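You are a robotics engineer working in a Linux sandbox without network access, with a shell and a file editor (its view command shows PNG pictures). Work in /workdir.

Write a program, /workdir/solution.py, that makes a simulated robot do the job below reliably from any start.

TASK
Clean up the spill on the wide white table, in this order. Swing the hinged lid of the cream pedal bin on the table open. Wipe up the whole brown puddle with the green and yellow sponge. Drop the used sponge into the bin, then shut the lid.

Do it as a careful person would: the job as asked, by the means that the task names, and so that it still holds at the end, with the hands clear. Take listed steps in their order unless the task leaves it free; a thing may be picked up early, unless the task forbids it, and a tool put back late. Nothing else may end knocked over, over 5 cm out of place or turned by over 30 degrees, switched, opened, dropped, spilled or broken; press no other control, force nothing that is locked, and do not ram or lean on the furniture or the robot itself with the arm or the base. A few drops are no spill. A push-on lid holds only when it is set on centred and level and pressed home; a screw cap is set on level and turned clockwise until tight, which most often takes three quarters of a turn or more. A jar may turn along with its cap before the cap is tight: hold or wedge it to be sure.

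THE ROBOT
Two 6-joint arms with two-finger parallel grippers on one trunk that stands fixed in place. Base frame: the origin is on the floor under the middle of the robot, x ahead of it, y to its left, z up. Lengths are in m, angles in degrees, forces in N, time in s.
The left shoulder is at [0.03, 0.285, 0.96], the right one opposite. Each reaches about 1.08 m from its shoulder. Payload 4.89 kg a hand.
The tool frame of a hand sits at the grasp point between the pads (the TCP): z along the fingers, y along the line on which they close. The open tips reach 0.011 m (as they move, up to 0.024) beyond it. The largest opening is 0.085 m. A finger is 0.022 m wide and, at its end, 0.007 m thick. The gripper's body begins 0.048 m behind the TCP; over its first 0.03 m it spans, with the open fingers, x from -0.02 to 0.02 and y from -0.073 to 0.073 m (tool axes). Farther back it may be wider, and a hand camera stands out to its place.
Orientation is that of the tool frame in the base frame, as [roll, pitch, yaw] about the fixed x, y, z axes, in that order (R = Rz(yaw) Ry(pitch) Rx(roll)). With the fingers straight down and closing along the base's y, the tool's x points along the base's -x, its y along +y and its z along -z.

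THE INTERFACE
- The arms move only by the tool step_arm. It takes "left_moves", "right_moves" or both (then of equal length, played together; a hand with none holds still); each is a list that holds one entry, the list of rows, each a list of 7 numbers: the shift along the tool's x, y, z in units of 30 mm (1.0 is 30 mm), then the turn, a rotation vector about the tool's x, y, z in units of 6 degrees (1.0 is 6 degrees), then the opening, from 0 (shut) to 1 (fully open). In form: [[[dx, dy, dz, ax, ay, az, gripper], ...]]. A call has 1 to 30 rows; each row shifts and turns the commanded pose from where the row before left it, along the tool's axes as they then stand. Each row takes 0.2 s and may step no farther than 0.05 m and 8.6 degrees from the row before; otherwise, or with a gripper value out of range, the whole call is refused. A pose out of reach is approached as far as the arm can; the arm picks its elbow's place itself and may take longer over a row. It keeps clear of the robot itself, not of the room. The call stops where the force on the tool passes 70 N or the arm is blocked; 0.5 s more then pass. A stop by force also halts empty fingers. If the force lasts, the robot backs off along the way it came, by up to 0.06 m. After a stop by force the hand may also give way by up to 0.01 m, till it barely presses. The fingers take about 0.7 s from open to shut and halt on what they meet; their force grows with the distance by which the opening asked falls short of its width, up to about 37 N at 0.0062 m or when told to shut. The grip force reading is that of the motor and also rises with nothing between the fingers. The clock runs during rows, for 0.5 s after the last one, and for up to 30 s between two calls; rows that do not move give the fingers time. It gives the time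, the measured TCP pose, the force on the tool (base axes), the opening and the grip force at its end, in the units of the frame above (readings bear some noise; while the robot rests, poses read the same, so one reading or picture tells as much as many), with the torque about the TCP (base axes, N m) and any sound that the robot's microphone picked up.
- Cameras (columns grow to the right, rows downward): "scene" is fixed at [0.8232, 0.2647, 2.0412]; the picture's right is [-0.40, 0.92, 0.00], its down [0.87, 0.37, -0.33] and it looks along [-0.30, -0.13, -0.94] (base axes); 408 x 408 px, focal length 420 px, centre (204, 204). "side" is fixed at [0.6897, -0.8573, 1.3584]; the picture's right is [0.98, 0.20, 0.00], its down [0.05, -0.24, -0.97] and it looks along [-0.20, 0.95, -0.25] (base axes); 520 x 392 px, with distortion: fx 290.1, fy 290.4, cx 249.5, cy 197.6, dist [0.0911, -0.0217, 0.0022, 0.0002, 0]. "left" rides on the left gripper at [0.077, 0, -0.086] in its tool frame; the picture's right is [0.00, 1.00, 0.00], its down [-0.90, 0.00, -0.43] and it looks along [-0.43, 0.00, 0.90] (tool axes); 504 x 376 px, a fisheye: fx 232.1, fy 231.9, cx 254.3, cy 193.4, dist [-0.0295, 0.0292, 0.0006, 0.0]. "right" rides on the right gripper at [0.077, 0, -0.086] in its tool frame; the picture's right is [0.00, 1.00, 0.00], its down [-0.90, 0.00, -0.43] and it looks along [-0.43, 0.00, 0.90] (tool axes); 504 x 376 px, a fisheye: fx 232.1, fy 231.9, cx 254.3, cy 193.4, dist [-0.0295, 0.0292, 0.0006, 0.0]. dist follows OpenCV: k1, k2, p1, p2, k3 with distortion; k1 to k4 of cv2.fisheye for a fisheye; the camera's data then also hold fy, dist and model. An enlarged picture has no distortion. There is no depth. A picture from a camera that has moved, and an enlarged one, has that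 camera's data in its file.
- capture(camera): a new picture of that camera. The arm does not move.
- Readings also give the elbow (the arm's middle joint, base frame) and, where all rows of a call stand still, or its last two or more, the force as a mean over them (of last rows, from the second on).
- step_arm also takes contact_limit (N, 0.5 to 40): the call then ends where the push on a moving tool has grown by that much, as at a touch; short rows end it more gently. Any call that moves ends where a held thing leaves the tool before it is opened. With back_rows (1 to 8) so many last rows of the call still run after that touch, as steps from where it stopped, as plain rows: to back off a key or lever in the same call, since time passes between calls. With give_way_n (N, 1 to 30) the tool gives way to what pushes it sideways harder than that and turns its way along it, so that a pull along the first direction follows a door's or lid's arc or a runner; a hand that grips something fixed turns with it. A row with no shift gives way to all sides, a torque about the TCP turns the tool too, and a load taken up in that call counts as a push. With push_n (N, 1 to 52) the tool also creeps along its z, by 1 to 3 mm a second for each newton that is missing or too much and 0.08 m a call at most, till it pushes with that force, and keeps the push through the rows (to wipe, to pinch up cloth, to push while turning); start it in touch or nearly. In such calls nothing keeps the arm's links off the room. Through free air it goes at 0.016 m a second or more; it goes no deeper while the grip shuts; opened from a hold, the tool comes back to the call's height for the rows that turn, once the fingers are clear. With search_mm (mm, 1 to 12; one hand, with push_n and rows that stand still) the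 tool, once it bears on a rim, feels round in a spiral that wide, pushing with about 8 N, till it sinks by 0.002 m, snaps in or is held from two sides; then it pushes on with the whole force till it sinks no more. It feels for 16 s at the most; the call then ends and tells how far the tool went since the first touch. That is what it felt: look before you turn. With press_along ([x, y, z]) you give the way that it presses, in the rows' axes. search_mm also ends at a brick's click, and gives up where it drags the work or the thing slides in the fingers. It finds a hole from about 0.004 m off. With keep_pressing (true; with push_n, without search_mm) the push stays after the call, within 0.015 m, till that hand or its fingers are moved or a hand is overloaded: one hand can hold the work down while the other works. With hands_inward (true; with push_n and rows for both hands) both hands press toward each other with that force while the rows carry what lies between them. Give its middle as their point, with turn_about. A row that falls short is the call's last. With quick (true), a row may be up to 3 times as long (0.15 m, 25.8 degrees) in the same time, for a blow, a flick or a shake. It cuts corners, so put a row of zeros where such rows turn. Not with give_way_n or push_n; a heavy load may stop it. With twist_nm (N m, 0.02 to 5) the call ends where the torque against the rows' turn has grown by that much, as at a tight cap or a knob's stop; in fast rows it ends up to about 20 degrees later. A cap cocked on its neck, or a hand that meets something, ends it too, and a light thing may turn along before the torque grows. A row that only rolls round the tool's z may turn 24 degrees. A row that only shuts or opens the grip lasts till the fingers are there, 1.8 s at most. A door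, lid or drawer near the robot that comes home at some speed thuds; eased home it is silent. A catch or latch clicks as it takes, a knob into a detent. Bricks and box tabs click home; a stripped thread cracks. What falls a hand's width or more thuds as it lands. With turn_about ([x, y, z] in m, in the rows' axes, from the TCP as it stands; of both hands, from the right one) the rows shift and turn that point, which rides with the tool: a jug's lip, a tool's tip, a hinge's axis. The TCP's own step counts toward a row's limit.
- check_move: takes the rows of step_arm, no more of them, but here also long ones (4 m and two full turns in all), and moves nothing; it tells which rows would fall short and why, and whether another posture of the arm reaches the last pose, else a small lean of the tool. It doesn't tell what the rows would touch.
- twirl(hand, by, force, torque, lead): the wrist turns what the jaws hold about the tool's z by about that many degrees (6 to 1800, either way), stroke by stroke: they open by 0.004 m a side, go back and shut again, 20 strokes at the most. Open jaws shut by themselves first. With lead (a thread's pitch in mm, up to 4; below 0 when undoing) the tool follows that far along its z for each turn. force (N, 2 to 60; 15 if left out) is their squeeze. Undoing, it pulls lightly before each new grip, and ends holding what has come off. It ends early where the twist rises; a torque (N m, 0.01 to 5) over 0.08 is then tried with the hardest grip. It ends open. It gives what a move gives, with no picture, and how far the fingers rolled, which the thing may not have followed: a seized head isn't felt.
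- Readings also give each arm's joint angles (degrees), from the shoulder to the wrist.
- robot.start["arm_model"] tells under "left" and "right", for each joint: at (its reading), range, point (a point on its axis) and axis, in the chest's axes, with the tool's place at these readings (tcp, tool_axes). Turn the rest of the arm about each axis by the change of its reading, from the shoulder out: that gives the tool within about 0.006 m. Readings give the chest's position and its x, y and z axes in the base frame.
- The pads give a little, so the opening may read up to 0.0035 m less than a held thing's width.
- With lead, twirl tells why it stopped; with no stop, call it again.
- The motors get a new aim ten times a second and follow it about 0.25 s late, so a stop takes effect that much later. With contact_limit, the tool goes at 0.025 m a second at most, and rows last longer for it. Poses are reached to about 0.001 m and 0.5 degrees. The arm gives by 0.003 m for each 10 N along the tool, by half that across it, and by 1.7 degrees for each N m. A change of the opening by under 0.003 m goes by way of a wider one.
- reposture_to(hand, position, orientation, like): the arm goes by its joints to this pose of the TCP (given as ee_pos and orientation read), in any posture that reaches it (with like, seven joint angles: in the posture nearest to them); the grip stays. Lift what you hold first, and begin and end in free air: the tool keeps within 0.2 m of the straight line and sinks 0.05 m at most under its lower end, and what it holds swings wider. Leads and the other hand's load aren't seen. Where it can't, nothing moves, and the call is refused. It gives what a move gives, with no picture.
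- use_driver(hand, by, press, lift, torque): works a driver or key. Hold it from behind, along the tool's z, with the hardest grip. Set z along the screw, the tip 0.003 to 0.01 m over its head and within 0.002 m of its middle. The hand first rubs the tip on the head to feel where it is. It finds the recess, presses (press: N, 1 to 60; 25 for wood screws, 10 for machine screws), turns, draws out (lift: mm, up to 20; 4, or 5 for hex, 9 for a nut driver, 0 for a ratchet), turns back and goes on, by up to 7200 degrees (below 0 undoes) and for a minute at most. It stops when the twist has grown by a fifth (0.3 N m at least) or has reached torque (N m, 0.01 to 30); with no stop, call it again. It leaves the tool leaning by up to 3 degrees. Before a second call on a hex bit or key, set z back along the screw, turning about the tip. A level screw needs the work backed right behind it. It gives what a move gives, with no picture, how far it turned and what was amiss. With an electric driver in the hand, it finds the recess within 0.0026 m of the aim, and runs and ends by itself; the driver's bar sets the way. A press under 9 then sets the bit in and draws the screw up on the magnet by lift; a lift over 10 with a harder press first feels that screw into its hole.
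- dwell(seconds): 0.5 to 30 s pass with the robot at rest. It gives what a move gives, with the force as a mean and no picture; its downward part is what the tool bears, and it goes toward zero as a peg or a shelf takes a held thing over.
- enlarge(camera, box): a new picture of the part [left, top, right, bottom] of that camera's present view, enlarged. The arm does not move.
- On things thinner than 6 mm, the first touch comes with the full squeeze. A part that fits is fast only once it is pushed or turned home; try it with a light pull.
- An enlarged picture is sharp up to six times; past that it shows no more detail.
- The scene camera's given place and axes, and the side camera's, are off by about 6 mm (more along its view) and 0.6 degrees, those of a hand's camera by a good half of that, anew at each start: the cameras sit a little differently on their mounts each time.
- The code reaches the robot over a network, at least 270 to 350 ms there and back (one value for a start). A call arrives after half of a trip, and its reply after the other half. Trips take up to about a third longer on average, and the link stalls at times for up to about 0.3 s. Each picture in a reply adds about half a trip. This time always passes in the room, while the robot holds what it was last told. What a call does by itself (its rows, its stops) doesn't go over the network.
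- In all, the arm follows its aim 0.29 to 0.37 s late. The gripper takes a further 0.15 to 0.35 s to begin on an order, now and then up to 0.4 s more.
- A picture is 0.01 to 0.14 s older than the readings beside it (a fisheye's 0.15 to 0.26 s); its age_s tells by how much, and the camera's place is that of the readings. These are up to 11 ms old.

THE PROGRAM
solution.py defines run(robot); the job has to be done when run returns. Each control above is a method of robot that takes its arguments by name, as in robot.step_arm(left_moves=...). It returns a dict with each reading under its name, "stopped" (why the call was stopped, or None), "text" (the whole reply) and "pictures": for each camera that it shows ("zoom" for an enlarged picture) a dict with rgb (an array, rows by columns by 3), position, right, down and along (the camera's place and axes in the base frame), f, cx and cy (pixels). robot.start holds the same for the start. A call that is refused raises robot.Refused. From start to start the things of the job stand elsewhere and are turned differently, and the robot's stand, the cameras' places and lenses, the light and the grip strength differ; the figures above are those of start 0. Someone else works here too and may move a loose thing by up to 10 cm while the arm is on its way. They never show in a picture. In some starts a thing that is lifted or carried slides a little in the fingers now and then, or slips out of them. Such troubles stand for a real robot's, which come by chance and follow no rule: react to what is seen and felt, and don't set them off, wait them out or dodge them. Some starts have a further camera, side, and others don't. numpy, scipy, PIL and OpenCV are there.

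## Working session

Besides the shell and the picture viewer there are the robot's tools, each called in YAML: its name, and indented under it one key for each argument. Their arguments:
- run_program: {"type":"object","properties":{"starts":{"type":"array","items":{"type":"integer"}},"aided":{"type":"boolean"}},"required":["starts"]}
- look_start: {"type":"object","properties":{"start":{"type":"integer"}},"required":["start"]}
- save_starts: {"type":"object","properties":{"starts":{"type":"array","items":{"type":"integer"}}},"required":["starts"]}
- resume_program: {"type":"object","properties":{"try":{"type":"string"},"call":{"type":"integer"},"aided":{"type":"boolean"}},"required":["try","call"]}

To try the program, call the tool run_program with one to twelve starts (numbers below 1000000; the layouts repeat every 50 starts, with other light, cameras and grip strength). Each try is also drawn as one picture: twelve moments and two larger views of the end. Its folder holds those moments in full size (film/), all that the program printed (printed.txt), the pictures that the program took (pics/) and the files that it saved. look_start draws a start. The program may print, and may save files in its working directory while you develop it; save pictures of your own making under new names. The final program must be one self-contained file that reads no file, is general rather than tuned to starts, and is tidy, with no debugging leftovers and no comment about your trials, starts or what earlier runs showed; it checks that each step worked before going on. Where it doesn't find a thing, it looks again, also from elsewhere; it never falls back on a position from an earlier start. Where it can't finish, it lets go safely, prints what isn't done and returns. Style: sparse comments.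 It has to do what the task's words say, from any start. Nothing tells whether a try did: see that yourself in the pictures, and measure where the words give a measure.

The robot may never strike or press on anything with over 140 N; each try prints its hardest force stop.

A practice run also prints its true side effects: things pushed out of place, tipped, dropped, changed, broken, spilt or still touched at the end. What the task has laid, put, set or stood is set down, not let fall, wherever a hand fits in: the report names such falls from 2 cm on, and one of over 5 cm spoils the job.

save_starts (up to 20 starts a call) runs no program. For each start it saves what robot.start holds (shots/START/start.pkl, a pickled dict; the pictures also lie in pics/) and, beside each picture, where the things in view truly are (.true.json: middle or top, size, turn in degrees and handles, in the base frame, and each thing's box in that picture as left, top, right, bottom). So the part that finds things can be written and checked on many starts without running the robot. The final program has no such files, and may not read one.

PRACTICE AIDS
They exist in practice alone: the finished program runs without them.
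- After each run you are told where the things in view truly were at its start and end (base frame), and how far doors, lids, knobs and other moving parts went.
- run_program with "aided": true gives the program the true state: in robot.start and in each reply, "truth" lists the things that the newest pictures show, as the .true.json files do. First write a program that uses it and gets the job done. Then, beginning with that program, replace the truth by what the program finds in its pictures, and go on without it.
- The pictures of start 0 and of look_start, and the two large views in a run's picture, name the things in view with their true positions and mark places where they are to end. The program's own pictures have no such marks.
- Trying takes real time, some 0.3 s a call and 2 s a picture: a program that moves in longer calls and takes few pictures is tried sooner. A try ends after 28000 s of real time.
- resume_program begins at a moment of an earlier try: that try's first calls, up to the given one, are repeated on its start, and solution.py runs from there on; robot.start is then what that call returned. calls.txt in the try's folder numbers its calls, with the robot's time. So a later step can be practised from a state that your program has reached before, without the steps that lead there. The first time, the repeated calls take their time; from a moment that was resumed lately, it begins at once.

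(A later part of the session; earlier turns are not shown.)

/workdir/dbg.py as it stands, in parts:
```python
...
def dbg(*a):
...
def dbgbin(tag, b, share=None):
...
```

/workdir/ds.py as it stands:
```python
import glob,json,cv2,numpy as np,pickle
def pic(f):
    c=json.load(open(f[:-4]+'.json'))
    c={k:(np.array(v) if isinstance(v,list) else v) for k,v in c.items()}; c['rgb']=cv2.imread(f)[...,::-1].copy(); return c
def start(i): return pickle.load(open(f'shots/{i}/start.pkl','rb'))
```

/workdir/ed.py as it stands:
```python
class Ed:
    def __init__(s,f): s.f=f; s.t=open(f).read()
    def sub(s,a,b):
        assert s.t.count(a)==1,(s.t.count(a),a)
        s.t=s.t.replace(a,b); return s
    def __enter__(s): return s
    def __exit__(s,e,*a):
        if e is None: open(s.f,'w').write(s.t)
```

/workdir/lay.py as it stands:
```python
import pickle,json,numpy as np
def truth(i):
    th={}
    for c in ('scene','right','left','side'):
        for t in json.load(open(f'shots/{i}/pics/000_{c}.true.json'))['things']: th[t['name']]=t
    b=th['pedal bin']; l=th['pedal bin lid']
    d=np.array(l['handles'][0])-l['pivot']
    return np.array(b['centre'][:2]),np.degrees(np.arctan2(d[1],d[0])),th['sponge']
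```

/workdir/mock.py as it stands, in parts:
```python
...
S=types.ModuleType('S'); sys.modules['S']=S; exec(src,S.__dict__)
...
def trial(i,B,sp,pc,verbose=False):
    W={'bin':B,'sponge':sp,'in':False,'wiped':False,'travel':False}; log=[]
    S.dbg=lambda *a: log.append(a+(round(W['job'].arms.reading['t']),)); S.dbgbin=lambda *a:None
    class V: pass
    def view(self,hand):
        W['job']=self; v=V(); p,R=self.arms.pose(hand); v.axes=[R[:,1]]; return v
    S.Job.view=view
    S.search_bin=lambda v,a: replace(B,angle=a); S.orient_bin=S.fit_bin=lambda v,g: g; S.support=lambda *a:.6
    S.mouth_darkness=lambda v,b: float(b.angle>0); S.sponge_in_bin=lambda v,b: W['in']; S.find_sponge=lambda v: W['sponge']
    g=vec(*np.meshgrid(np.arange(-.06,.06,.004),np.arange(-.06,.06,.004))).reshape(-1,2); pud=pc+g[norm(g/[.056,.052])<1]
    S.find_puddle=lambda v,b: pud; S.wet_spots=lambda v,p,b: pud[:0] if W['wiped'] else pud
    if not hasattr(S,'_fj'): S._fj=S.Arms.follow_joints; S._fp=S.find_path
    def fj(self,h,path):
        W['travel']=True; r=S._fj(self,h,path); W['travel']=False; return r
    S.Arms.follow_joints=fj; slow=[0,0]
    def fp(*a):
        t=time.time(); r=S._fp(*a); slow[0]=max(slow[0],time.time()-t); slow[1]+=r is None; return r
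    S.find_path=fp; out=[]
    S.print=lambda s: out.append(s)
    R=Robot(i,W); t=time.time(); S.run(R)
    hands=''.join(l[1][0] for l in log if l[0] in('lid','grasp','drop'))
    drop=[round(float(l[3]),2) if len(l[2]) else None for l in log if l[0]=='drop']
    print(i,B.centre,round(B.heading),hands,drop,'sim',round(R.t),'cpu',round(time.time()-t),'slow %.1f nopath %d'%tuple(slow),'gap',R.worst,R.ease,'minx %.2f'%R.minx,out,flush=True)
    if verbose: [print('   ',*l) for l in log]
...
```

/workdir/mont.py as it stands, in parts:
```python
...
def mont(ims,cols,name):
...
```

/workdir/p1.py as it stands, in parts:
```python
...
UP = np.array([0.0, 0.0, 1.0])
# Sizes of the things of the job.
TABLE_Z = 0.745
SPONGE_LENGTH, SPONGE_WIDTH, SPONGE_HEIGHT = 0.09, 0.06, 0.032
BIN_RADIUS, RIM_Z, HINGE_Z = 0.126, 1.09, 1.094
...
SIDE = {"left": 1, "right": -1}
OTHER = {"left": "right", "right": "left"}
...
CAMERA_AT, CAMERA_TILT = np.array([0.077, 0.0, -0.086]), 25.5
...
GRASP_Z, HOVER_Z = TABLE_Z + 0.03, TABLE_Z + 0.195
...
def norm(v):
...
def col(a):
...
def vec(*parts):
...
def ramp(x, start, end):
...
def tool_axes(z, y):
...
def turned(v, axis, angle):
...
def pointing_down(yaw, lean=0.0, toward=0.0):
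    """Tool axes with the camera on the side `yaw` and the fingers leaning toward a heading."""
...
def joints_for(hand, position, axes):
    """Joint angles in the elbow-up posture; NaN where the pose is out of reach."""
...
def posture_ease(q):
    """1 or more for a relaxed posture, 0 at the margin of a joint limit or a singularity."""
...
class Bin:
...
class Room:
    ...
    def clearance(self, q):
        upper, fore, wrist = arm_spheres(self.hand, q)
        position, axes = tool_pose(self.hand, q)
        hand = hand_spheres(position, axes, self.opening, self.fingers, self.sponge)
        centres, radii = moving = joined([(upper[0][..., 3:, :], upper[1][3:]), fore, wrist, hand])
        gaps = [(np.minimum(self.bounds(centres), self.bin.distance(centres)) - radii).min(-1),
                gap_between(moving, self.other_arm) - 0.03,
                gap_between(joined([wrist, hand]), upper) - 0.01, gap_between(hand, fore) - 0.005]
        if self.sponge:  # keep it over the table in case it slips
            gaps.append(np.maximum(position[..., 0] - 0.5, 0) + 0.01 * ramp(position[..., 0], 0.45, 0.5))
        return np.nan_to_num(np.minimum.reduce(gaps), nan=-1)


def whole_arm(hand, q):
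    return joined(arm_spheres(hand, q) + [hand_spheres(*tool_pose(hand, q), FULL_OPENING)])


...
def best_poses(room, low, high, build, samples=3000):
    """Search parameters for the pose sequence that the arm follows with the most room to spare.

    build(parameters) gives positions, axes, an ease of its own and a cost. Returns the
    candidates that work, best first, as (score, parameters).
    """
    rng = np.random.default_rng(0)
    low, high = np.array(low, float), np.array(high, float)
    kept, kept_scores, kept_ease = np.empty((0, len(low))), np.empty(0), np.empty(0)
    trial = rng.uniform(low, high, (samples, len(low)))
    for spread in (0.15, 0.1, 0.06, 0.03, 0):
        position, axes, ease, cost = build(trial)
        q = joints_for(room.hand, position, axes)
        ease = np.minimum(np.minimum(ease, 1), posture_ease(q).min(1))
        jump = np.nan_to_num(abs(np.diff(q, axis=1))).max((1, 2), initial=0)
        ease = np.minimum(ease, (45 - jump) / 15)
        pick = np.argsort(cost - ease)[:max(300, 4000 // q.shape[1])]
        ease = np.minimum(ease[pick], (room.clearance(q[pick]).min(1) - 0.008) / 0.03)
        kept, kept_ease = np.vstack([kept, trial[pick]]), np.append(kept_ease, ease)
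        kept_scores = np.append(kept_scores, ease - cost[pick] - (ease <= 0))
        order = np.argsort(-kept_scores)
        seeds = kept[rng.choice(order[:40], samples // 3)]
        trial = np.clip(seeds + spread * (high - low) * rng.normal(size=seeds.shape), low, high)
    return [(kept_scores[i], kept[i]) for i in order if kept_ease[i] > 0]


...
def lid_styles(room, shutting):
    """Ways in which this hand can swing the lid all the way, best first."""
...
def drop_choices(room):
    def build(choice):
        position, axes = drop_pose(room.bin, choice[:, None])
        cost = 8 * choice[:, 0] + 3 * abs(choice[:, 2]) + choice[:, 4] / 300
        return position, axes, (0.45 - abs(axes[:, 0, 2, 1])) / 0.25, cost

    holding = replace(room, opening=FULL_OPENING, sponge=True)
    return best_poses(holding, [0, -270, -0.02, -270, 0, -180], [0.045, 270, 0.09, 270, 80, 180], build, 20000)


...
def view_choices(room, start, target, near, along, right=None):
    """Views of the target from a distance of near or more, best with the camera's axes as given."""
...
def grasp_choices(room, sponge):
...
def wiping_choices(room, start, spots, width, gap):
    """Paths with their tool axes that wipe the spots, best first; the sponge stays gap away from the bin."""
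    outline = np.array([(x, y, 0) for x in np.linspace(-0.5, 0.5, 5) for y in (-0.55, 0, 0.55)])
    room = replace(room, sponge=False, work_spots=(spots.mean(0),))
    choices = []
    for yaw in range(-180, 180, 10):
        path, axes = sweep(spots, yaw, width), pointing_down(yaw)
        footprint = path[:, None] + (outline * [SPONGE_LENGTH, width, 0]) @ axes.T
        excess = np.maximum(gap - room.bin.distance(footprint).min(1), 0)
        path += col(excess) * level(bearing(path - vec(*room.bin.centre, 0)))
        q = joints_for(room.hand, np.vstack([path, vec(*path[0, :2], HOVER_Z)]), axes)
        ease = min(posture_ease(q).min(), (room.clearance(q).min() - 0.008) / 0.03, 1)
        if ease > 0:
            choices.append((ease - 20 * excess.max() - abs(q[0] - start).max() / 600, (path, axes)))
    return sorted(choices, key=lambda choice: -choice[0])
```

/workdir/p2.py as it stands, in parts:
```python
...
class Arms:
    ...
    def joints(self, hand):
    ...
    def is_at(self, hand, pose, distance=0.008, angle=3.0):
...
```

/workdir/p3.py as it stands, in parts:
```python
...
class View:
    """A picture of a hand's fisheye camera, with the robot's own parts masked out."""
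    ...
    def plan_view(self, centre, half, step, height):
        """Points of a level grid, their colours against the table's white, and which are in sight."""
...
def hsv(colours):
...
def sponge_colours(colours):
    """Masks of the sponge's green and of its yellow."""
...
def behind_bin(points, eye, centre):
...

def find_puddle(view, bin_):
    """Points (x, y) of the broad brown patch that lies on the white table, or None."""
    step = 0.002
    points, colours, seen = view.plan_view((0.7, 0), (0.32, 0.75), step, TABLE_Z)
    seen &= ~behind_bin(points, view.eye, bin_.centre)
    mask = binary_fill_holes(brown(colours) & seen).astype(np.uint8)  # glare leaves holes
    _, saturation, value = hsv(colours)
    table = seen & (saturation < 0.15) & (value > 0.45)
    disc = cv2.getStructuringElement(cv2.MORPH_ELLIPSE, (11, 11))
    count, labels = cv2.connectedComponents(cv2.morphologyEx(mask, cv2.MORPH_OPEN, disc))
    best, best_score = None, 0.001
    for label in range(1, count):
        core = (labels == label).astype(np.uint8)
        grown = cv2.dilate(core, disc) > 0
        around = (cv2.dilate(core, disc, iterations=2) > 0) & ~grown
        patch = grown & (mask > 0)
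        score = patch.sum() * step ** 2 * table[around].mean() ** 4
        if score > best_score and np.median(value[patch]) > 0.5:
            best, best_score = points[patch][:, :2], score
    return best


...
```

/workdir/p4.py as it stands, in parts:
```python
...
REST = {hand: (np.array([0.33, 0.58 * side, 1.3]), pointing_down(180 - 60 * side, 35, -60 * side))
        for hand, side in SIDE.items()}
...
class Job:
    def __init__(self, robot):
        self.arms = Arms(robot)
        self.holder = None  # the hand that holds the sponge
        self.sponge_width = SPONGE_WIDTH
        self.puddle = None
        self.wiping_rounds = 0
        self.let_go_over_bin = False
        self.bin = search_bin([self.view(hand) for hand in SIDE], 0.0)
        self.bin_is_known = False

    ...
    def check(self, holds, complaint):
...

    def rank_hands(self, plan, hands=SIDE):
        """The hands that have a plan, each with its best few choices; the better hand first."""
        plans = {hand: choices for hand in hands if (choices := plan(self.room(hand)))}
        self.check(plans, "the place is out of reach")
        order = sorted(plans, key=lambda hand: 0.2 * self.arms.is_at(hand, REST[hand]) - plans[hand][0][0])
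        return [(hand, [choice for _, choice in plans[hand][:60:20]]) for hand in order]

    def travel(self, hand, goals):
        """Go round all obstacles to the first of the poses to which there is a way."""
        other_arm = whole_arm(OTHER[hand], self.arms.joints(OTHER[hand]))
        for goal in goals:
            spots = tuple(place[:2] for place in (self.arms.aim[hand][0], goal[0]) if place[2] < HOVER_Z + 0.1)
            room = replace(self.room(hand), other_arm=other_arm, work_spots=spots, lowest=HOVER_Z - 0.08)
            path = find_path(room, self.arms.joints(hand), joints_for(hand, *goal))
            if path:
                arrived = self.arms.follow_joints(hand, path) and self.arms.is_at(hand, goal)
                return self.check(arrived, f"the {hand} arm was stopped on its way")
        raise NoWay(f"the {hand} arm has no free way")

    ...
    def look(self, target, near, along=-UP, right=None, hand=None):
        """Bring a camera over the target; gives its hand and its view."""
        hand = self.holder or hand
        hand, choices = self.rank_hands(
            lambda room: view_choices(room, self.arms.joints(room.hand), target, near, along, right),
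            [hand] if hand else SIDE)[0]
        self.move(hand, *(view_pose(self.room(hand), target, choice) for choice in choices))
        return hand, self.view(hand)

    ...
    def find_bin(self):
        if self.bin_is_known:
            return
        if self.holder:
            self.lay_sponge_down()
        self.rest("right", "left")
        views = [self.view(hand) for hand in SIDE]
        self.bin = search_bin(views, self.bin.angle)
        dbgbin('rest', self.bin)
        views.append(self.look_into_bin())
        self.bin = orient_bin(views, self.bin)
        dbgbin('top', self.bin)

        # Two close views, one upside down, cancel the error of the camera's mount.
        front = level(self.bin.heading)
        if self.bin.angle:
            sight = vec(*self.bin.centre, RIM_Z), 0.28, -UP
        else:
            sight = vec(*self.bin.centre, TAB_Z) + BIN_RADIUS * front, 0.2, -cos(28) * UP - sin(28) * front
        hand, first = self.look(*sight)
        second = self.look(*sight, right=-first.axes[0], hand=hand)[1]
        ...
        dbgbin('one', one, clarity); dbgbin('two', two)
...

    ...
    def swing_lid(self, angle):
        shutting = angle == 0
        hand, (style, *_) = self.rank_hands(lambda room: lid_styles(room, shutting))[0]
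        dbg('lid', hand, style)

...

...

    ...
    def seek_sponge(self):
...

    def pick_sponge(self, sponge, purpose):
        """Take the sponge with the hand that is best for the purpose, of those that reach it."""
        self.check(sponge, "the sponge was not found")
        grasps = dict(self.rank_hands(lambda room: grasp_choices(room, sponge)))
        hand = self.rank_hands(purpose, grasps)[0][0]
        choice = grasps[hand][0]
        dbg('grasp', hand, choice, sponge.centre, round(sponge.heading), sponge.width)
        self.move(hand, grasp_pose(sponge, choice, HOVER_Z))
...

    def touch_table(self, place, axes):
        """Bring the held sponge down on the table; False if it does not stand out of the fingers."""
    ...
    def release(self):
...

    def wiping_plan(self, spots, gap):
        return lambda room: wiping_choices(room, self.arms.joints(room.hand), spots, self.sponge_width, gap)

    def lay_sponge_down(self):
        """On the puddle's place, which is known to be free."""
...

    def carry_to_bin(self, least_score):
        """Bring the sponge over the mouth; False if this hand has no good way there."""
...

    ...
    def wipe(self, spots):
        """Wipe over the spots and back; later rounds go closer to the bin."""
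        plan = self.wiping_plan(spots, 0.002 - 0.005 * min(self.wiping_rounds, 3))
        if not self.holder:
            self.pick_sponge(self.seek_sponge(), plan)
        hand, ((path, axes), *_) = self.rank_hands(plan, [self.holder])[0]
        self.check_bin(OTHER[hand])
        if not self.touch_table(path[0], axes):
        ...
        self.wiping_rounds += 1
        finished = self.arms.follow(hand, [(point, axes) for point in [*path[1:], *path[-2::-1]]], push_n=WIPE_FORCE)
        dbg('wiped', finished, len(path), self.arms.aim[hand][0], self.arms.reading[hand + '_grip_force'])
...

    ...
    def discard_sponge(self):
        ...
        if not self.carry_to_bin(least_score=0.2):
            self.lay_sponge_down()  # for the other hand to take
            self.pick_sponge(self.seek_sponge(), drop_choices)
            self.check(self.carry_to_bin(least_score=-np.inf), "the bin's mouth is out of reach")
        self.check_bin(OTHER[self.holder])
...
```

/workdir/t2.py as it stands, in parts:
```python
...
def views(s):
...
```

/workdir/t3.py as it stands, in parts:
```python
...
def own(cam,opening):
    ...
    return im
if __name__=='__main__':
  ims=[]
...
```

```bash
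cd /workdir && python3 - <<'E'
from ed import Ed
with Ed('p1.py') as e:
    e.sub("[0.045, 270, 0.09, 270, 80, 180]","[0.045, 270, 0.15, 270, 80, 180]")
    e.sub("TABLE_Z = 0.745\n","TABLE_Z, TABLE_FRONT = 0.745, 0.47\n")
    e.sub("gaps.append(np.maximum(position[..., 0] - 0.5, 0) + 0.01 * ramp(position[..., 0], 0.45, 0.5))",
          "gaps.append(np.maximum(position[..., 0] - TABLE_FRONT - 0.03, 0.01 * ramp(position[..., 0], 0.4, 0.5)))")
    e.sub('''        return np.nan_to_num(np.minimum.reduce(gaps), nan=-1)
''','''        return np.nan_to_num(np.minimum.reduce(gaps), nan=-1)

    def ease(self, q):
        """Up to 1 with room to spare and a relaxed posture, 0 or less where the arm should not go."""
        return np.minimum(np.minimum(posture_ease(q), 1), (self.clearance(q) - 0.008) / 0.03)
''')
    e.sub("ease = np.minimum(ease[pick], (room.clearance(q[pick]).min(1) - 0.008) / 0.03)","ease = np.minimum(ease[pick], room.ease(q[pick]).min(1))")
    e.sub('''        q = joints_for(room.hand, np.vstack([path, vec(*path[0, :2], HOVER_Z)]), axes)
        ease = min(posture_ease(q).min(), (room.clearance(q).min() - 0.008) / 0.03, 1)
        if ease > 0:
            choices.append((ease - 20 * excess.max() - abs(q[0] - start).max() / 600, (path, axes)))
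    return sorted(choices, key=lambda choice: -choice[0])
''','''        q = joints_for(room.hand, path + col([[0], [0.5], [1]]) * (HOVER_Z - GRASP_Z) * UP, axes)
        ease = room.ease(q)
        entry = (ease.min(0) + norm(path[:, :2] - room.bin.centre)).argmax()
        ease = min(ease[0].min(), ease[:, entry].min())
        if ease > 0:
            tour = np.vstack([path[entry:], path[-2::-1], path[1:entry + 1]])
            choices.append((ease - 20 * excess.max() - abs(q[2, entry] - start).max() / 600, (tour, axes)))
    return sorted(choices, key=lambda choice: -choice[0])


def laying_place(places, giver, taker=None):
    """The best place and tool axes for one arm to lay the sponge down, and for another to take it."""
    axes = pointing_down(np.arange(0, 360, 20))
    best, best_score = None, -np.inf
    for place in places:
        position = vec(*place, np.array([[GRASP_Z], [HOVER_Z]]))
        ease, *other = (replace(room, work_spots=(place,)).ease(joints_for(room.hand, position, axes)).min(0)
                        for room in (giver, taker) if room)
        for either_way in other:
            ease = np.minimum(ease, np.maximum(either_way, np.roll(either_way, len(axes) // 2)))
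        score = ease.max() - 2 * abs(place[0] - TABLE_FRONT - 0.14)
        if ease.max() > 0 and score > best_score:
            best, best_score = (place, axes[ease.argmax()]), score
    return best
''')
    e.sub('''"""Paths with their tool axes that wipe the spots, best first; the sponge stays gap away from the bin."""''',
          '''"""Round trips that wipe the spots twice, with their tool axes; the sponge stays gap away from the bin."""''')
with Ed('p3.py') as e:
    e.sub('''def find_puddle(view, bin_):''','''def white(colours):
    _, saturation, value = hsv(colours)
    return (saturation < 0.15) & (value > 0.45)


def bare_places(views, bin_):
    """Points (x, y) near the robot with room for the sponge on the bare table."""
    bare = False
    for view in views:
        points, colours, seen = view.plan_view((TABLE_FRONT + 0.16, 0), (0.16, 0.5), 0.005, TABLE_Z)
        bare = bare | (white(colours) & seen & ~behind_bin(points, view.eye, bin_.centre))
    disc = cv2.getStructuringElement(cv2.MORPH_ELLIPSE, (27, 27))
    roomy = cv2.erode(bare.astype(np.uint8), disc, borderValue=0) > 0
    return points[13::8, ::8][roomy[13::8, ::8]][:, :2]


def find_puddle(view, bin_):''')
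    e.sub('''    _, saturation, value = hsv(colours)
    table = seen & (saturation < 0.15) & (value > 0.45)
''','''    table = white(colours) & seen
''')
    e.sub("np.median(value[patch]) > 0.5","np.median(colours[patch].max(1)) > 0.5")
with Ed('p4.py') as e:
    i=e.t.index("    def rank_hands"); j=e.t.index("    def travel")
    e.t=e.t[:i]+'''    def choose_hand(self, plan, hand=None):
        """The given hand, else the one with the better plan, and its best few choices."""
        plans = {side: choices for side in ([hand] if hand else SIDE) if (choices := plan(self.room(side)))}
        self.check(plans, "the place is out of reach")
        hand = max(plans, key=lambda side: plans[side][0][0] - 0.2 * self.arms.is_at(side, REST[side]))
        return hand, [choice for _, choice in plans[hand][:60:20]]

'''+e.t[j:]
    e.sub('''        hand = self.holder or hand
        hand, choices = self.rank_hands(
            lambda room: view_choices(room, self.arms.joints(room.hand), target, near, along, right),
            [hand] if hand else SIDE)[0]
''','''        hand, choices = self.choose_hand(
            lambda room: view_choices(room, self.arms.joints(room.hand), target, near, along, right),
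            self.holder or hand)
''')
    e.sub("self.rank_hands(lambda room: lid_styles(room, shutting))[0]","self.choose_hand(lambda room: lid_styles(room, shutting))")
    e.sub('''    def pick_sponge(self, sponge, purpose):
        """Take the sponge with the hand that is best for the purpose, of those that reach it."""
        self.check(sponge, "the sponge was not found")
        grasps = dict(self.rank_hands(lambda room: grasp_choices(room, sponge)))
        hand = self.rank_hands(purpose, grasps)[0][0]
        choice = grasps[hand][0]
''','''    def pick_sponge(self, sponge, purpose, hand=None):
        """Take the sponge with a hand that also has a plan for its purpose."""
        def plan(room):
            uses = purpose(room)
            return uses and [(score + uses[0][0], choice) for score, choice in grasp_choices(room, sponge)]

        self.check(sponge, "the sponge was not found")
        hand, (choice, *_) = self.choose_hand(plan, hand)
''')
    i=e.t.index("    def wiping_plan"); j=e.t.index("    def carry_to_bin")
    e.t=e.t[:i]+'''    def lay_sponge_down(self, taker=None):
        spot = laying_place(self.bare_places, self.room(self.holder), taker and self.room(taker))
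        self.check(spot, "there is no place to lay the sponge down")
        self.touch_table(*spot)
        self.release()

'''+e.t[j:]
    e.sub('''        plan = self.wiping_plan(spots, 0.002 - 0.005 * min(self.wiping_rounds, 3))
        if not self.holder:
            self.pick_sponge(self.seek_sponge(), plan)
        hand, ((path, axes), *_) = self.rank_hands(plan, [self.holder])[0]
''','''        def plan(room):
            gap = 0.002 - 0.005 * min(self.wiping_rounds, 3)
            return wiping_choices(room, self.arms.joints(room.hand), spots, self.sponge_width, gap)

        if not self.holder:
            self.pick_sponge(self.seek_sponge(), plan)
        hand, ((path, axes), *_) = self.choose_hand(plan, self.holder)
''')
    e.sub("[(point, axes) for point in [*path[1:], *path[-2::-1]]]","[(point, axes) for point in path[1:]]")
    e.sub('''            self.lay_sponge_down()  # for the other hand to take
            self.pick_sponge(self.seek_sponge(), drop_choices)
''','''            taker = OTHER[self.holder]
            self.lay_sponge_down(taker)
            self.pick_sponge(self.seek_sponge(), drop_choices, taker)
''')
    e.sub("        self.puddle = None\n","        self.puddle = None\n        self.bare_places = []\n")
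    e.sub("        dbgbin('rest', self.bin)\n","        self.bare_places = bare_places(views, self.bin)\n        dbgbin('rest', self.bin); dbg('bare', len(self.bare_places))\n")
with Ed('mock.py') as e:
    e.sub("    S.find_puddle=lambda","    G=vec(*np.meshgrid(np.arange(.535,.72,.04),np.arange(-.42,.43,.04))).reshape(-1,2); S.bare_places=lambda v,b: G[(norm(G-pc)>.125)&(norm(G-sp.centre)>.11)&(norm(G-B.centre)>.2)]\n    S.find_puddle=lambda")
E
export OMP_NUM_THREADS=1 OPENBLAS_NUM_THREADS=1; (python3 mock.py "(9,17,30,38,0,6,7,21)" > v/a.txt 2>&1 &  python3 mock.py "(33,34,10,32,5,8,20,2)" > v/b.txt 2>&1; wait); cat v/a.txt v/b.txt | cut -c1-260
python3 - <<'E'
from t3 import *
from t2 import views
ims=[]
for i in range(0,40,2):
    v=views(start(i))['left']; P,C,seen=v.plan_view((0.55,0),(0.2,0.6),0.004,TABLE_Z)
    im=np.clip(C*220*seen[...,None],0,255).astype(np.uint8); im[30,::4]=[255,0,0]; ims.append(im[::-1,::-1].copy())
mont(ims,4,'v/m.png')
E
```

```text
9 [0.61  0.451] 90 lrrlll [0.1, 1.0] sim 189 cpu 23 slow 0.4 nopath 0 gap (0.03, 43) (0.61, 175, 'l', (-59, 13, 94, 46, 27, -64)) minx 0.61 ['All done.']
17 [0.59  0.316] -78 rrrl [0.92] sim 190 cpu 19 slow 0.6 nopath 0 gap (0.03, 68) (0.53, 160, 'l', (-26, -32, 116, 151, 75, 160)) minx 0.54 ['All done.']
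30 [0.692 0.351] 177 lrrl [0.73] sim 171 cpu 21 slow 0.5 nopath 0 gap (0.03, 28) (-0.25, 1, 'r', (28, 24, 6, 29, 89, 25)) minx 0.61 ['All done.']
38 [0.623 0.168] 62 lrrl [0.39] sim 161 cpu 20 slow 0.6 nopath 0 gap (0.03, 130) (0.6, 1, 'r', (24, 11, 27, 37, 89, 21)) minx 0.61 ['All done.']
0 [0.655 0.165] 111 lrrl [0.75] sim 159 cpu 19 slow 0.5 nopath 0 gap (0.03, 109) (0.47, 1, 'r', (25, 14, 24, 36, 89, 22)) minx 0.56 ['All done.']
6 [0.632 0.234] 82 lrrl [0.34] sim 157 cpu 19 slow 0.5 nopath 0 gap (0.03, 111) (0.7, 1, 'r', (23, 10, 29, 38, 89, 20)) minx 0.54 ['All done.']
7 [0.679 0.197] 82 lrrl [0.38] sim 158 cpu 20 slow 0.4 nopath 0 gap (0.03, 151) (0.41, 1, 'r', (26, 15, 22, 36, 89, 23)) minx 0.59 ['All done.']
21 [0.706 0.305] 92 lrrl [0.31] sim 166 cpu 19 slow 0.4 nopath 0 gap (0.025, 117) (0.38, 1, 'r', (26, 15, 22, 36, 89, 23)) minx 0.55 ['All done.']
33 [0.607 0.249] 59 lrrlll [0.11, 0.99] sim 185 cpu 21 slow 0.3 nopath 0 gap (0.03, 44) (0.17, 1, 'r', (27, 18, 16, 34, 89, 24)) minx 0.58 ['All done.']
34 [0.609 0.484] 87 lrrlll [-0.4, 1.0] sim 187 cpu 23 slow 0.4 nopath 0 gap (0.028, 180) (0.56, 174, 'l', (-61, 14, 94, 52, 26, -58)) minx 0.60 ['All done.']
10 [0.645 0.162] 148 rrrr [0.97] sim 184 cpu 19 slow 0.5 nopath 0 gap (0.03, 66) (0.52, 1, 'r', (24, 13, 25, 37, 89, 22)) minx 0.57 ['All done.']
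32 [0.779 0.375] -89 lrrl [0.25] sim 176 cpu 21 slow 0.5 nopath 0 gap (0.03, 28) (0.63, 1, 'r', (23, 11, 28, 37, 89, 21)) minx 0.59 ['All done.']
5 [0.616 0.348] -74 lrrl [0.87] sim 175 cpu 20 slow 0.5 nopath 0 gap (0.024, 28) (0.53, 142, 'l', (-23, -34, 128, 179, 86, 160)) minx 0.52 ['All done.']
8 [0.61 0.42] -88 lrrl [0.74] sim 174 cpu 21 slow 0.5 nopath 0 gap (0.03, 133) (0.24, 1, 'r', (27, 17, 18, 34, 89, 24)) minx 0.61 ['All done.']
20 [0.652 0.188] 94 lrrl [0.59] sim 165 cpu 18 slow 0.4 nopath 0 gap (0.03, 110) (0.53, 1, 'r', (24, 13, 25, 37, 89, 22)) minx 0.56 ['All done.']
2 [0.621 0.269] 118 lrrl [0.73] sim 152 cpu 19 slow 0.5 nopath 0 gap (0.03, 27) (0.34, 1, 'r', (26, 16, 21, 35, 89, 23)) minx 0.59 ['All done.']
```

View /workdir/v/m.png

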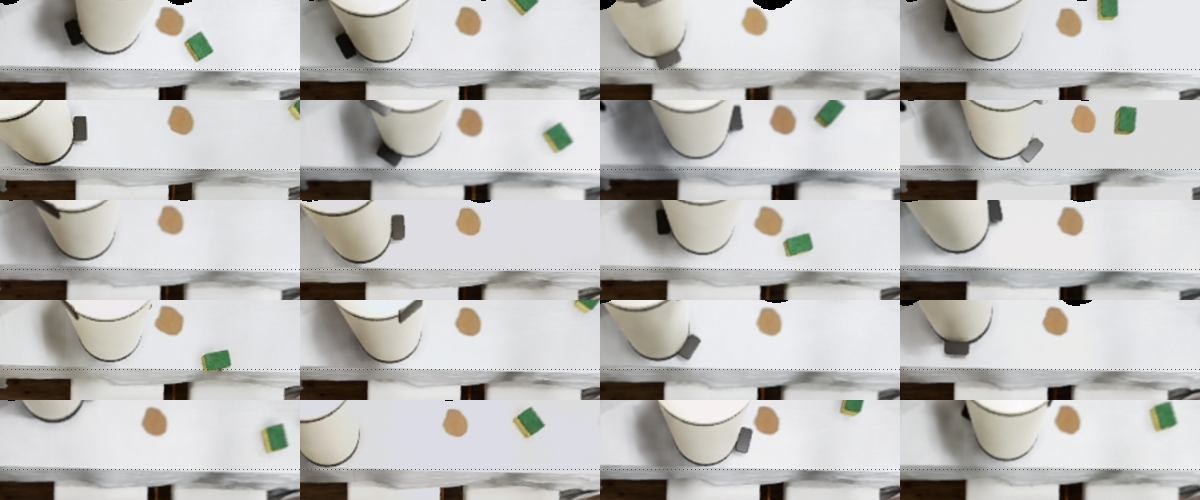

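```bash
cd /workdir && python3 - <<'E'
from ed import Ed
with Ed('p3.py') as e:
    e.sub('''    """Points (x, y) near the robot with room for the sponge on the bare table."""''','''    """Points (x, y) near the robot with room for the sponge, where nothing else lies on the table."""''')
    e.sub('''        bare = bare | (white(colours) & seen & ~behind_bin(points, view.eye, bin_.centre))
''','''        sponge = cv2.dilate(np.logical_or(*sponge_colours(colours)).astype(np.uint8), np.ones((7, 7))) > 0
        bare = bare | ((white(colours) | sponge) & seen & ~behind_bin(points, view.eye, bin_.centre))
''')
with Ed('mock.py') as e:
    e.sub("&(norm(G-sp.centre)>.11)","")
E
./build.sh p1.py p2.py p3.py dbg.py p4.py && python3 -c "import solution"
```

```text
(no output)
```

run_program:
  starts: [34,33,3,37]
  aided: true

```text
start 34: the program ran to its end; ended at 239 s after 82 calls; force stops 0; side effects: none; picture: runs/010_start34/film.png
truly, at the start (base frame, m): pedal bin lid middle [0.609, 0.485, 1.108], turned to -0.0 degrees (shut 0.0, open 94.0); sponge middle [0.657, -0.308, 0.761]; pedal bin middle [0.609, 0.484, 0.917], turned 177.0 degrees
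truly, at the end (base frame, m): pedal bin lid middle [0.609, 0.485, 1.108], turned to -0.0 degrees (shut 0.0, open 94.0); sponge middle [0.566, 0.479, 0.785]; pedal bin middle [0.609, 0.484, 0.917], turned 177.0 degrees
truly, parts that move: pedal bin lid turns from 0 (shut) to 94 (open) degrees: -0 at the start, -0 to 90.3 on the way, -0 at the end; ultraviolet torch button slides from 0 (shut) to 2 (open) mm: -0 at the start, -0 to -0 on the way, -0 at the end; pedal turns from 0 (shut) to 6 (open) degrees: -0 at the start, -0 to -0 on the way, -0 at the end; jet lighter trigger slides from 0 (shut) to 2 (open) mm: -0 at the start, -0 to -0 on the way, -0 at the end
12 rest [1. 0.] 0.3 0.0 
12 bare 79
19 darkness 0.0
19 top [1. 0.] 0.3 0.0 
31 one [-1.3  0. ] 0.2 0.0 0.55
31 two [-1.5 -5.7] -0.3 0.0 
31 mean [-1.4 -2.8] -0.1 0.0 
31 lid left [-41.85  -39.119  15.417  -2.385  -0.66   -0.396]
42 watch [-3.5 -6.9] -0.0 0.0 0.53
52 swung [0.8, -0.5, -0.1]
63 darkness 1.0
72 puddle [ 0.658 -0.032] 1819 [ 0.659 -0.027] 2343
72 grasp right [-140.108    0.      46.97 ] [ 0.655 -0.31 ] 40 0.06
89 seen (array([ 0.655, -0.309]), 37, 0.06)
92 seen (array([ 0.653, -0.309]), 37, 0.06)
101 held 5.5 0.0437
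101 watch [0.2 5.6] 0.2 90.0 0.65
110     stop: stopped in row 14 (right hand): the force on the tool changed by as much as was asked; the commanded pose now 
110 touch True [ 0.673 -0.079  0.783]
123 wiped True 59 [ 0.673 -0.079  0.78 ] 6.8
128 wet 0
128 drop right [  0.015 185.924   0.008  27.226  65.061  26.827] -0.3416979153157216
142     stop: stopped in row 14 (right hand): the force on the tool changed by as much as was asked; the commanded pose now 
142 touch True [ 0.614 -0.222  0.783]
146 grasp left [-140.179    0.     180.   ] [ 0.612 -0.223] 40 0.06
168 seen (array([ 0.607, -0.227]), 40, 0.06)
171 seen (array([ 0.607, -0.228]), 221, 0.06)
180 held 5.7 0.0441
180 drop left [   0.    -166.24    -0.    -175.602    0.    -162.105] 0.9999974032411656
192 watch [ -3.3 -13.7] -0.1 90.0 0.32
194     heard: thud, thud
198 darkness 1.0
198 lid left [-41.314 -45.27   15.363   3.023  -2.436  -0.792]
206 watch [ -2.6 -13.3] -0.8 90.0 0.24
223 swung [0.3, -1.2, -0.2]
234 darkness 0.0
All done.

start 33: the program ran to its end; ended at 239 s after 82 calls; force stops 0; side effects: none; picture: runs/010_start33/film.png
truly, at the start (base frame, m): pedal bin lid middle [0.608, 0.25, 1.108], turned to -0.0 degrees (shut 0.0, open 94.0); sponge middle [0.633, -0.358, 0.761]; pedal bin middle [0.607, 0.249, 0.917], turned 149.0 degrees
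truly, at the end (base frame, m): pedal bin lid middle [0.608, 0.25, 1.108], turned to -0.0 degrees (shut 0.0, open 94.0); sponge middle [0.608, 0.234, 0.785]; pedal bin middle [0.607, 0.249, 0.917], turned 149.0 degrees
truly, parts that move: pedal bin lid turns from 0 (shut) to 94 (open) degrees: -0 at the start, -0 to 90.1 on the way, -0 at the end; pedal turns from 0 (shut) to 6 (open) degrees: -0 at the start, -0 to -0 on the way, -0 at the end; ultraviolet torch button slides from 0 (shut) to 2 (open) mm: -0 at the start, -0 to -0 on the way, -0 at the end; jet lighter trigger slides from 0 (shut) to 2 (open) mm: -0 at the start, -0 to -0 on the way, -0 at the end
14 rest [3. 0.] 1.3 0.0 
14 bare 47
22 darkness 0.0
22 top [3. 0.] 1.3 0.0 
34 one [-1.8 -5. ] -0.3 0.0 0.51
34 two [-0.9  1.8] -0.3 0.0 
34 mean [-1.4 -1.6] -0.3 0.0 
34 lid left [-23.154 -23.535   1.994  -0.807   0.012  -0.471]
43 watch [-1.2  0.1] -1.1 0.0 0.73
54 swung [-0.4, 0.0, 0.4]
65 darkness 1.0
78 puddle [ 0.66  -0.077] 2046 [ 0.661 -0.079] 2164
78 grasp right [  39.25     0.    -163.481] [ 0.635 -0.355] 219 0.06
90 seen (array([ 0.634, -0.358]), 39, 0.06)
94 seen (array([ 0.636, -0.357]), 39, 0.06)
104 held 6.0 0.0439
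104 watch [ 3.1 -3.6] 1.9 90.0 0.77
113     stop: stopped in row 15 (right hand): the force on the tool changed by as much as was asked; the commanded pose now 
113 touch True [ 0.688 -0.126  0.783]
127 wiped True 61 [ 0.687 -0.126  0.78 ] 6.6
131 wet 0
131 drop right [  0.003 146.402   0.142  20.377  34.315   9.846] 0.09434198825931561
140     stop: stopped in row 14 (right hand): the force on the tool changed by as much as was asked; the commanded pose now 
140 touch True [ 0.577 -0.261  0.783]
144 grasp left [220.339   0.378 -47.116] [ 0.577 -0.263] 40 0.06
166 seen (array([ 0.575, -0.261]), 40, 0.06)
170 seen (array([ 0.575, -0.261]), 39, 0.06)
179 held 6.3 0.0439
179 drop left [   0.    -193.364   -0.     133.051    2.139 -119.406] 0.9926136479486388
190 watch [-6.4 -2.7] 0.5 90.0 0.54
193     heard: thud
198 darkness 1.0
198 lid left [-15.481 -14.645   0.     -0.434   0.511  -0.344]
206 watch [-6.4 -3.2] 4.0 90.0 0.47
223     heard: thud
223 swung [0.4, 0.3, -0.2]
235 darkness 0.0
All done.

start 3: the program ran to its end; ended at 242 s after 73 calls; force stops 0; side effects: none; picture: runs/010_start3/film.png
truly, at the start (base frame, m): pedal bin lid middle [0.657, 0.205, 1.108], turned to -0.0 degrees (shut 0.0, open 94.0); sponge middle [0.551, -0.443, 0.761]; pedal bin middle [0.657, 0.206, 0.917], turned 11.0 degrees
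truly, at the end (base frame, m): pedal bin lid middle [0.657, 0.205, 1.108], turned to -0.0 degrees (shut 0.0, open 94.0); sponge middle [0.646, 0.214, 0.785]; pedal bin middle [0.657, 0.206, 0.917], turned 10.0 degrees
truly, parts that move: pedal bin lid turns from 0 (shut) to 94 (open) degrees: -0 at the start, -0 to 89.9 on the way, -0 at the end; pedal turns from 0 (shut) to 6 (open) degrees: -0 at the start, -0 to -0 on the way, -0 at the end; jet lighter trigger slides from 0 (shut) to 2 (open) mm: -0 at the start, -0 to -0 on the way, -0 at the end; ultraviolet torch button slides from 0 (shut) to 2 (open) mm: -0 at the start, -0 to -0 on the way, -0 at the end
14 rest [ 6. -7.] 1.5 0.0 
14 bare 62
22 darkness 0.0
22 top [ 1. -2.] 1.5 0.0 
34 one [-2.3 -0.7] 0.9 0.0 0.69
34 two [2.2 4.9] 0.1 0.0 
34 mean [-0.   2.1] 0.5 0.0 
34 lid right [ 67.015  66.029   0.    -24.338  -0.648   0.945]
54 watch [ 7.1 -5.7] 0.4 0.0 0.68
64 swung [0.3, 0.2, -0.5]
83 darkness 1.0
89 puddle [ 0.658 -0.031] 1901 [ 0.661 -0.031] 2237
89 grasp right [  14.885    0.    -180.   ] [ 0.549 -0.445] 195 0.06
108 seen (array([ 0.554, -0.442]), 15, 0.06)
112 seen (array([ 0.554, -0.442]), 14, 0.06)
121 held 5.8 0.0435
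121 watch [ 6.4 -0.9] 1.5 90.0 0.55
136     stop: stopped in row 15 (right hand): the force on the tool changed by as much as was asked; the commanded pose now 
136 touch True [ 0.707 -0.064  0.781]
154 wiped True 73 [ 0.706 -0.063  0.779] 7.0
159 wet 0
159 drop right [   0.     -77.534   -0.    -112.667   15.927   42.077] 0.9466553955740862
166 watch [ 6.3 -1.6] 0.5 90.0 0.62
168     heard: thud
182 darkness 1.0
182 lid right [ 63.649  62.225   4.15  -25.177   0.274   0.707]
200 watch [5.6 0. ] 1.6 90.0 0.55
218 swung [0.2, 0.1, 0.2]
237 darkness 0.0
All done.

start 37: the program ran to its end; ended at 217 s after 68 calls; force stops 0; side effects: none; picture: runs/010_start37/film.png
truly, at the start (base frame, m): pedal bin lid middle [0.654, 0.374, 1.108], turned to -0.0 degrees (shut 0.0, open 94.0); sponge middle [0.902, -0.25, 0.761]; pedal bin middle [0.655, 0.374, 0.917], turned -81.0 degrees
truly, at the end (base frame, m): pedal bin lid middle [0.654, 0.374, 1.108], turned to -0.0 degrees (shut 0.0, open 94.0); sponge middle [0.702, 0.414, 0.785]; pedal bin middle [0.655, 0.374, 0.917], turned -81.0 degrees
truly, parts that move: pedal bin lid turns from 0 (shut) to 94 (open) degrees: -0 at the start, -0 to 90 on the way, -0 at the end; pedal turns from 0 (shut) to 6 (open) degrees: -0 at the start, -0 to -0 on the way, -0 at the end; jet lighter trigger slides from 0 (shut) to 2 (open) mm: -0 at the start, -0 to -0 on the way, -0 at the end; ultraviolet torch button slides from 0 (shut) to 2 (open) mm: -0 at the start, -0 to -0 on the way, -0 at the end
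14 rest [3. 3.] -2.8 0.0 
14 bare 69
22 darkness 0.0
22 top [ 3. -2.] -5.8 0.0 
35 one [ 3.8 -2. ] 0.3 0.0 0.65
35 two [1.9 1.9] -0.3 0.0 
35 mean [ 2.8 -0. ] -0.0 0.0 
35 lid left [-17.845 -18.571  11.07  -31.824  -1.84   -0.21 ]
46 watch [8.  9.8] 0.3 0.0 0.72
57 swung [0.6, 0.2, 0.8]
67 darkness 1.0
75 puddle [ 0.665 -0.076] 2062 [ 0.659 -0.077] 2096
75 grasp right [-188.636    1.791    9.251] [ 0.905 -0.251] 171 0.06
94 seen (array([ 0.903, -0.254]), -11, 0.06)
98 seen (array([ 0.902, -0.254]), -11, 0.06)
107 held 5.5 0.0435
107 watch [3.3 4.3] -1.4 90.0 0.64
115     stop: stopped in row 14 (right hand): the force on the tool changed by as much as was asked; the commanded pose now 
115 touch True [ 0.689 -0.117  0.784]
132 wiped True 67 [ 0.689 -0.117  0.781] 7.0
136 wet 0
136 drop right [  0.    160.819   0.018  79.061  51.01   80.492] 0.7769514109558691
144 watch [3.3 3.4] -1.7 90.0 0.66
146     heard: thud
162 darkness 1.0
162 lid left [-17.54   -6.062   9.665 -27.845   0.224  -0.873]
176 watch [5.1 9.9] -2.3 90.0 0.52
194 swung [0.4, 0.2, 0.6]
206 darkness 0.0
All done.
```

```bash
cd /workdir && cat > chk.py <<'E'
"""Per run: puddle before, after-wipe view, in-bin view, last view, film end."""
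from t3 import *
import sys,os,json
def tool(cam):
    y=cam['right']; z=turned(cam['along'],y,CAMERA_TILT); R=tool_axes(z,y); return cam['position']-R@CAMERA_AT,R
def plan(v,c,half=0.15):
    P,C,seen=v.plan_view(c,(half,half),2*half/260,TABLE_Z); return np.clip(C[::-1,::-1]*200,0,255).astype(np.uint8)[:260,:260]
def crop(im): return cv2.resize(im[:330,87:417],(260,260),interpolation=cv2.INTER_AREA)
def row(d):
    fs=sorted(f for f in glob.glob(d+'/pics/*.png') if f.endswith(('left.png','right.png')))
    cams=[pic(f) for f in fs]; V=[View(c,own(c,0.085)) for c in cams]
    far=Bin(np.array([5.,5.]),0.)
    pc=next(p for p in (find_puddle(v,far) for v in V[:2]) if p is not None).mean(0)
    T=vec(*pc,TABLE_Z)
    def off(v,deg): 
        w=T-v.eye; w/=norm(w); return norm(w-turned(v.axes[2],v.axes[0],deg))
    before=[v for v in V if off(v,14)<0.06]; after=[v for v in V if off(v,30)<0.06 and norm(T-v.eye)<0.52]
    tops=[v for v in V if v.eye[2]>1.3 and norm(turned(v.axes[2],v.axes[0],14)+UP)<0.3]
    ims=[plan(before[0] if before else V[1],pc),plan(after[-1],pc) if after else np.zeros((260,260,3),np.uint8)]
    inb=tops[-2].rgb; ims+=[crop((255*(inb/255)**0.45).astype(np.uint8)),crop(tops[-1].rgb.astype(np.uint8))]
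    last=cv2.imread(sorted(glob.glob(d+'/film/*.png'))[-1])[...,::-1]; ims.append(cv2.resize(last,(260,260),interpolation=cv2.INTER_AREA))
    ims=[np.ascontiguousarray(i) for i in ims]
    cv2.putText(ims[0],os.path.basename(d),(4,16),0,0.55,(200,0,0),2); return ims
if __name__=='__main__': mont(sum([row(d) for d in sys.argv[1:]],[]),5,'v/m.png')
E
python3 chk.py runs/010_start*
```

```text
(no output)
```

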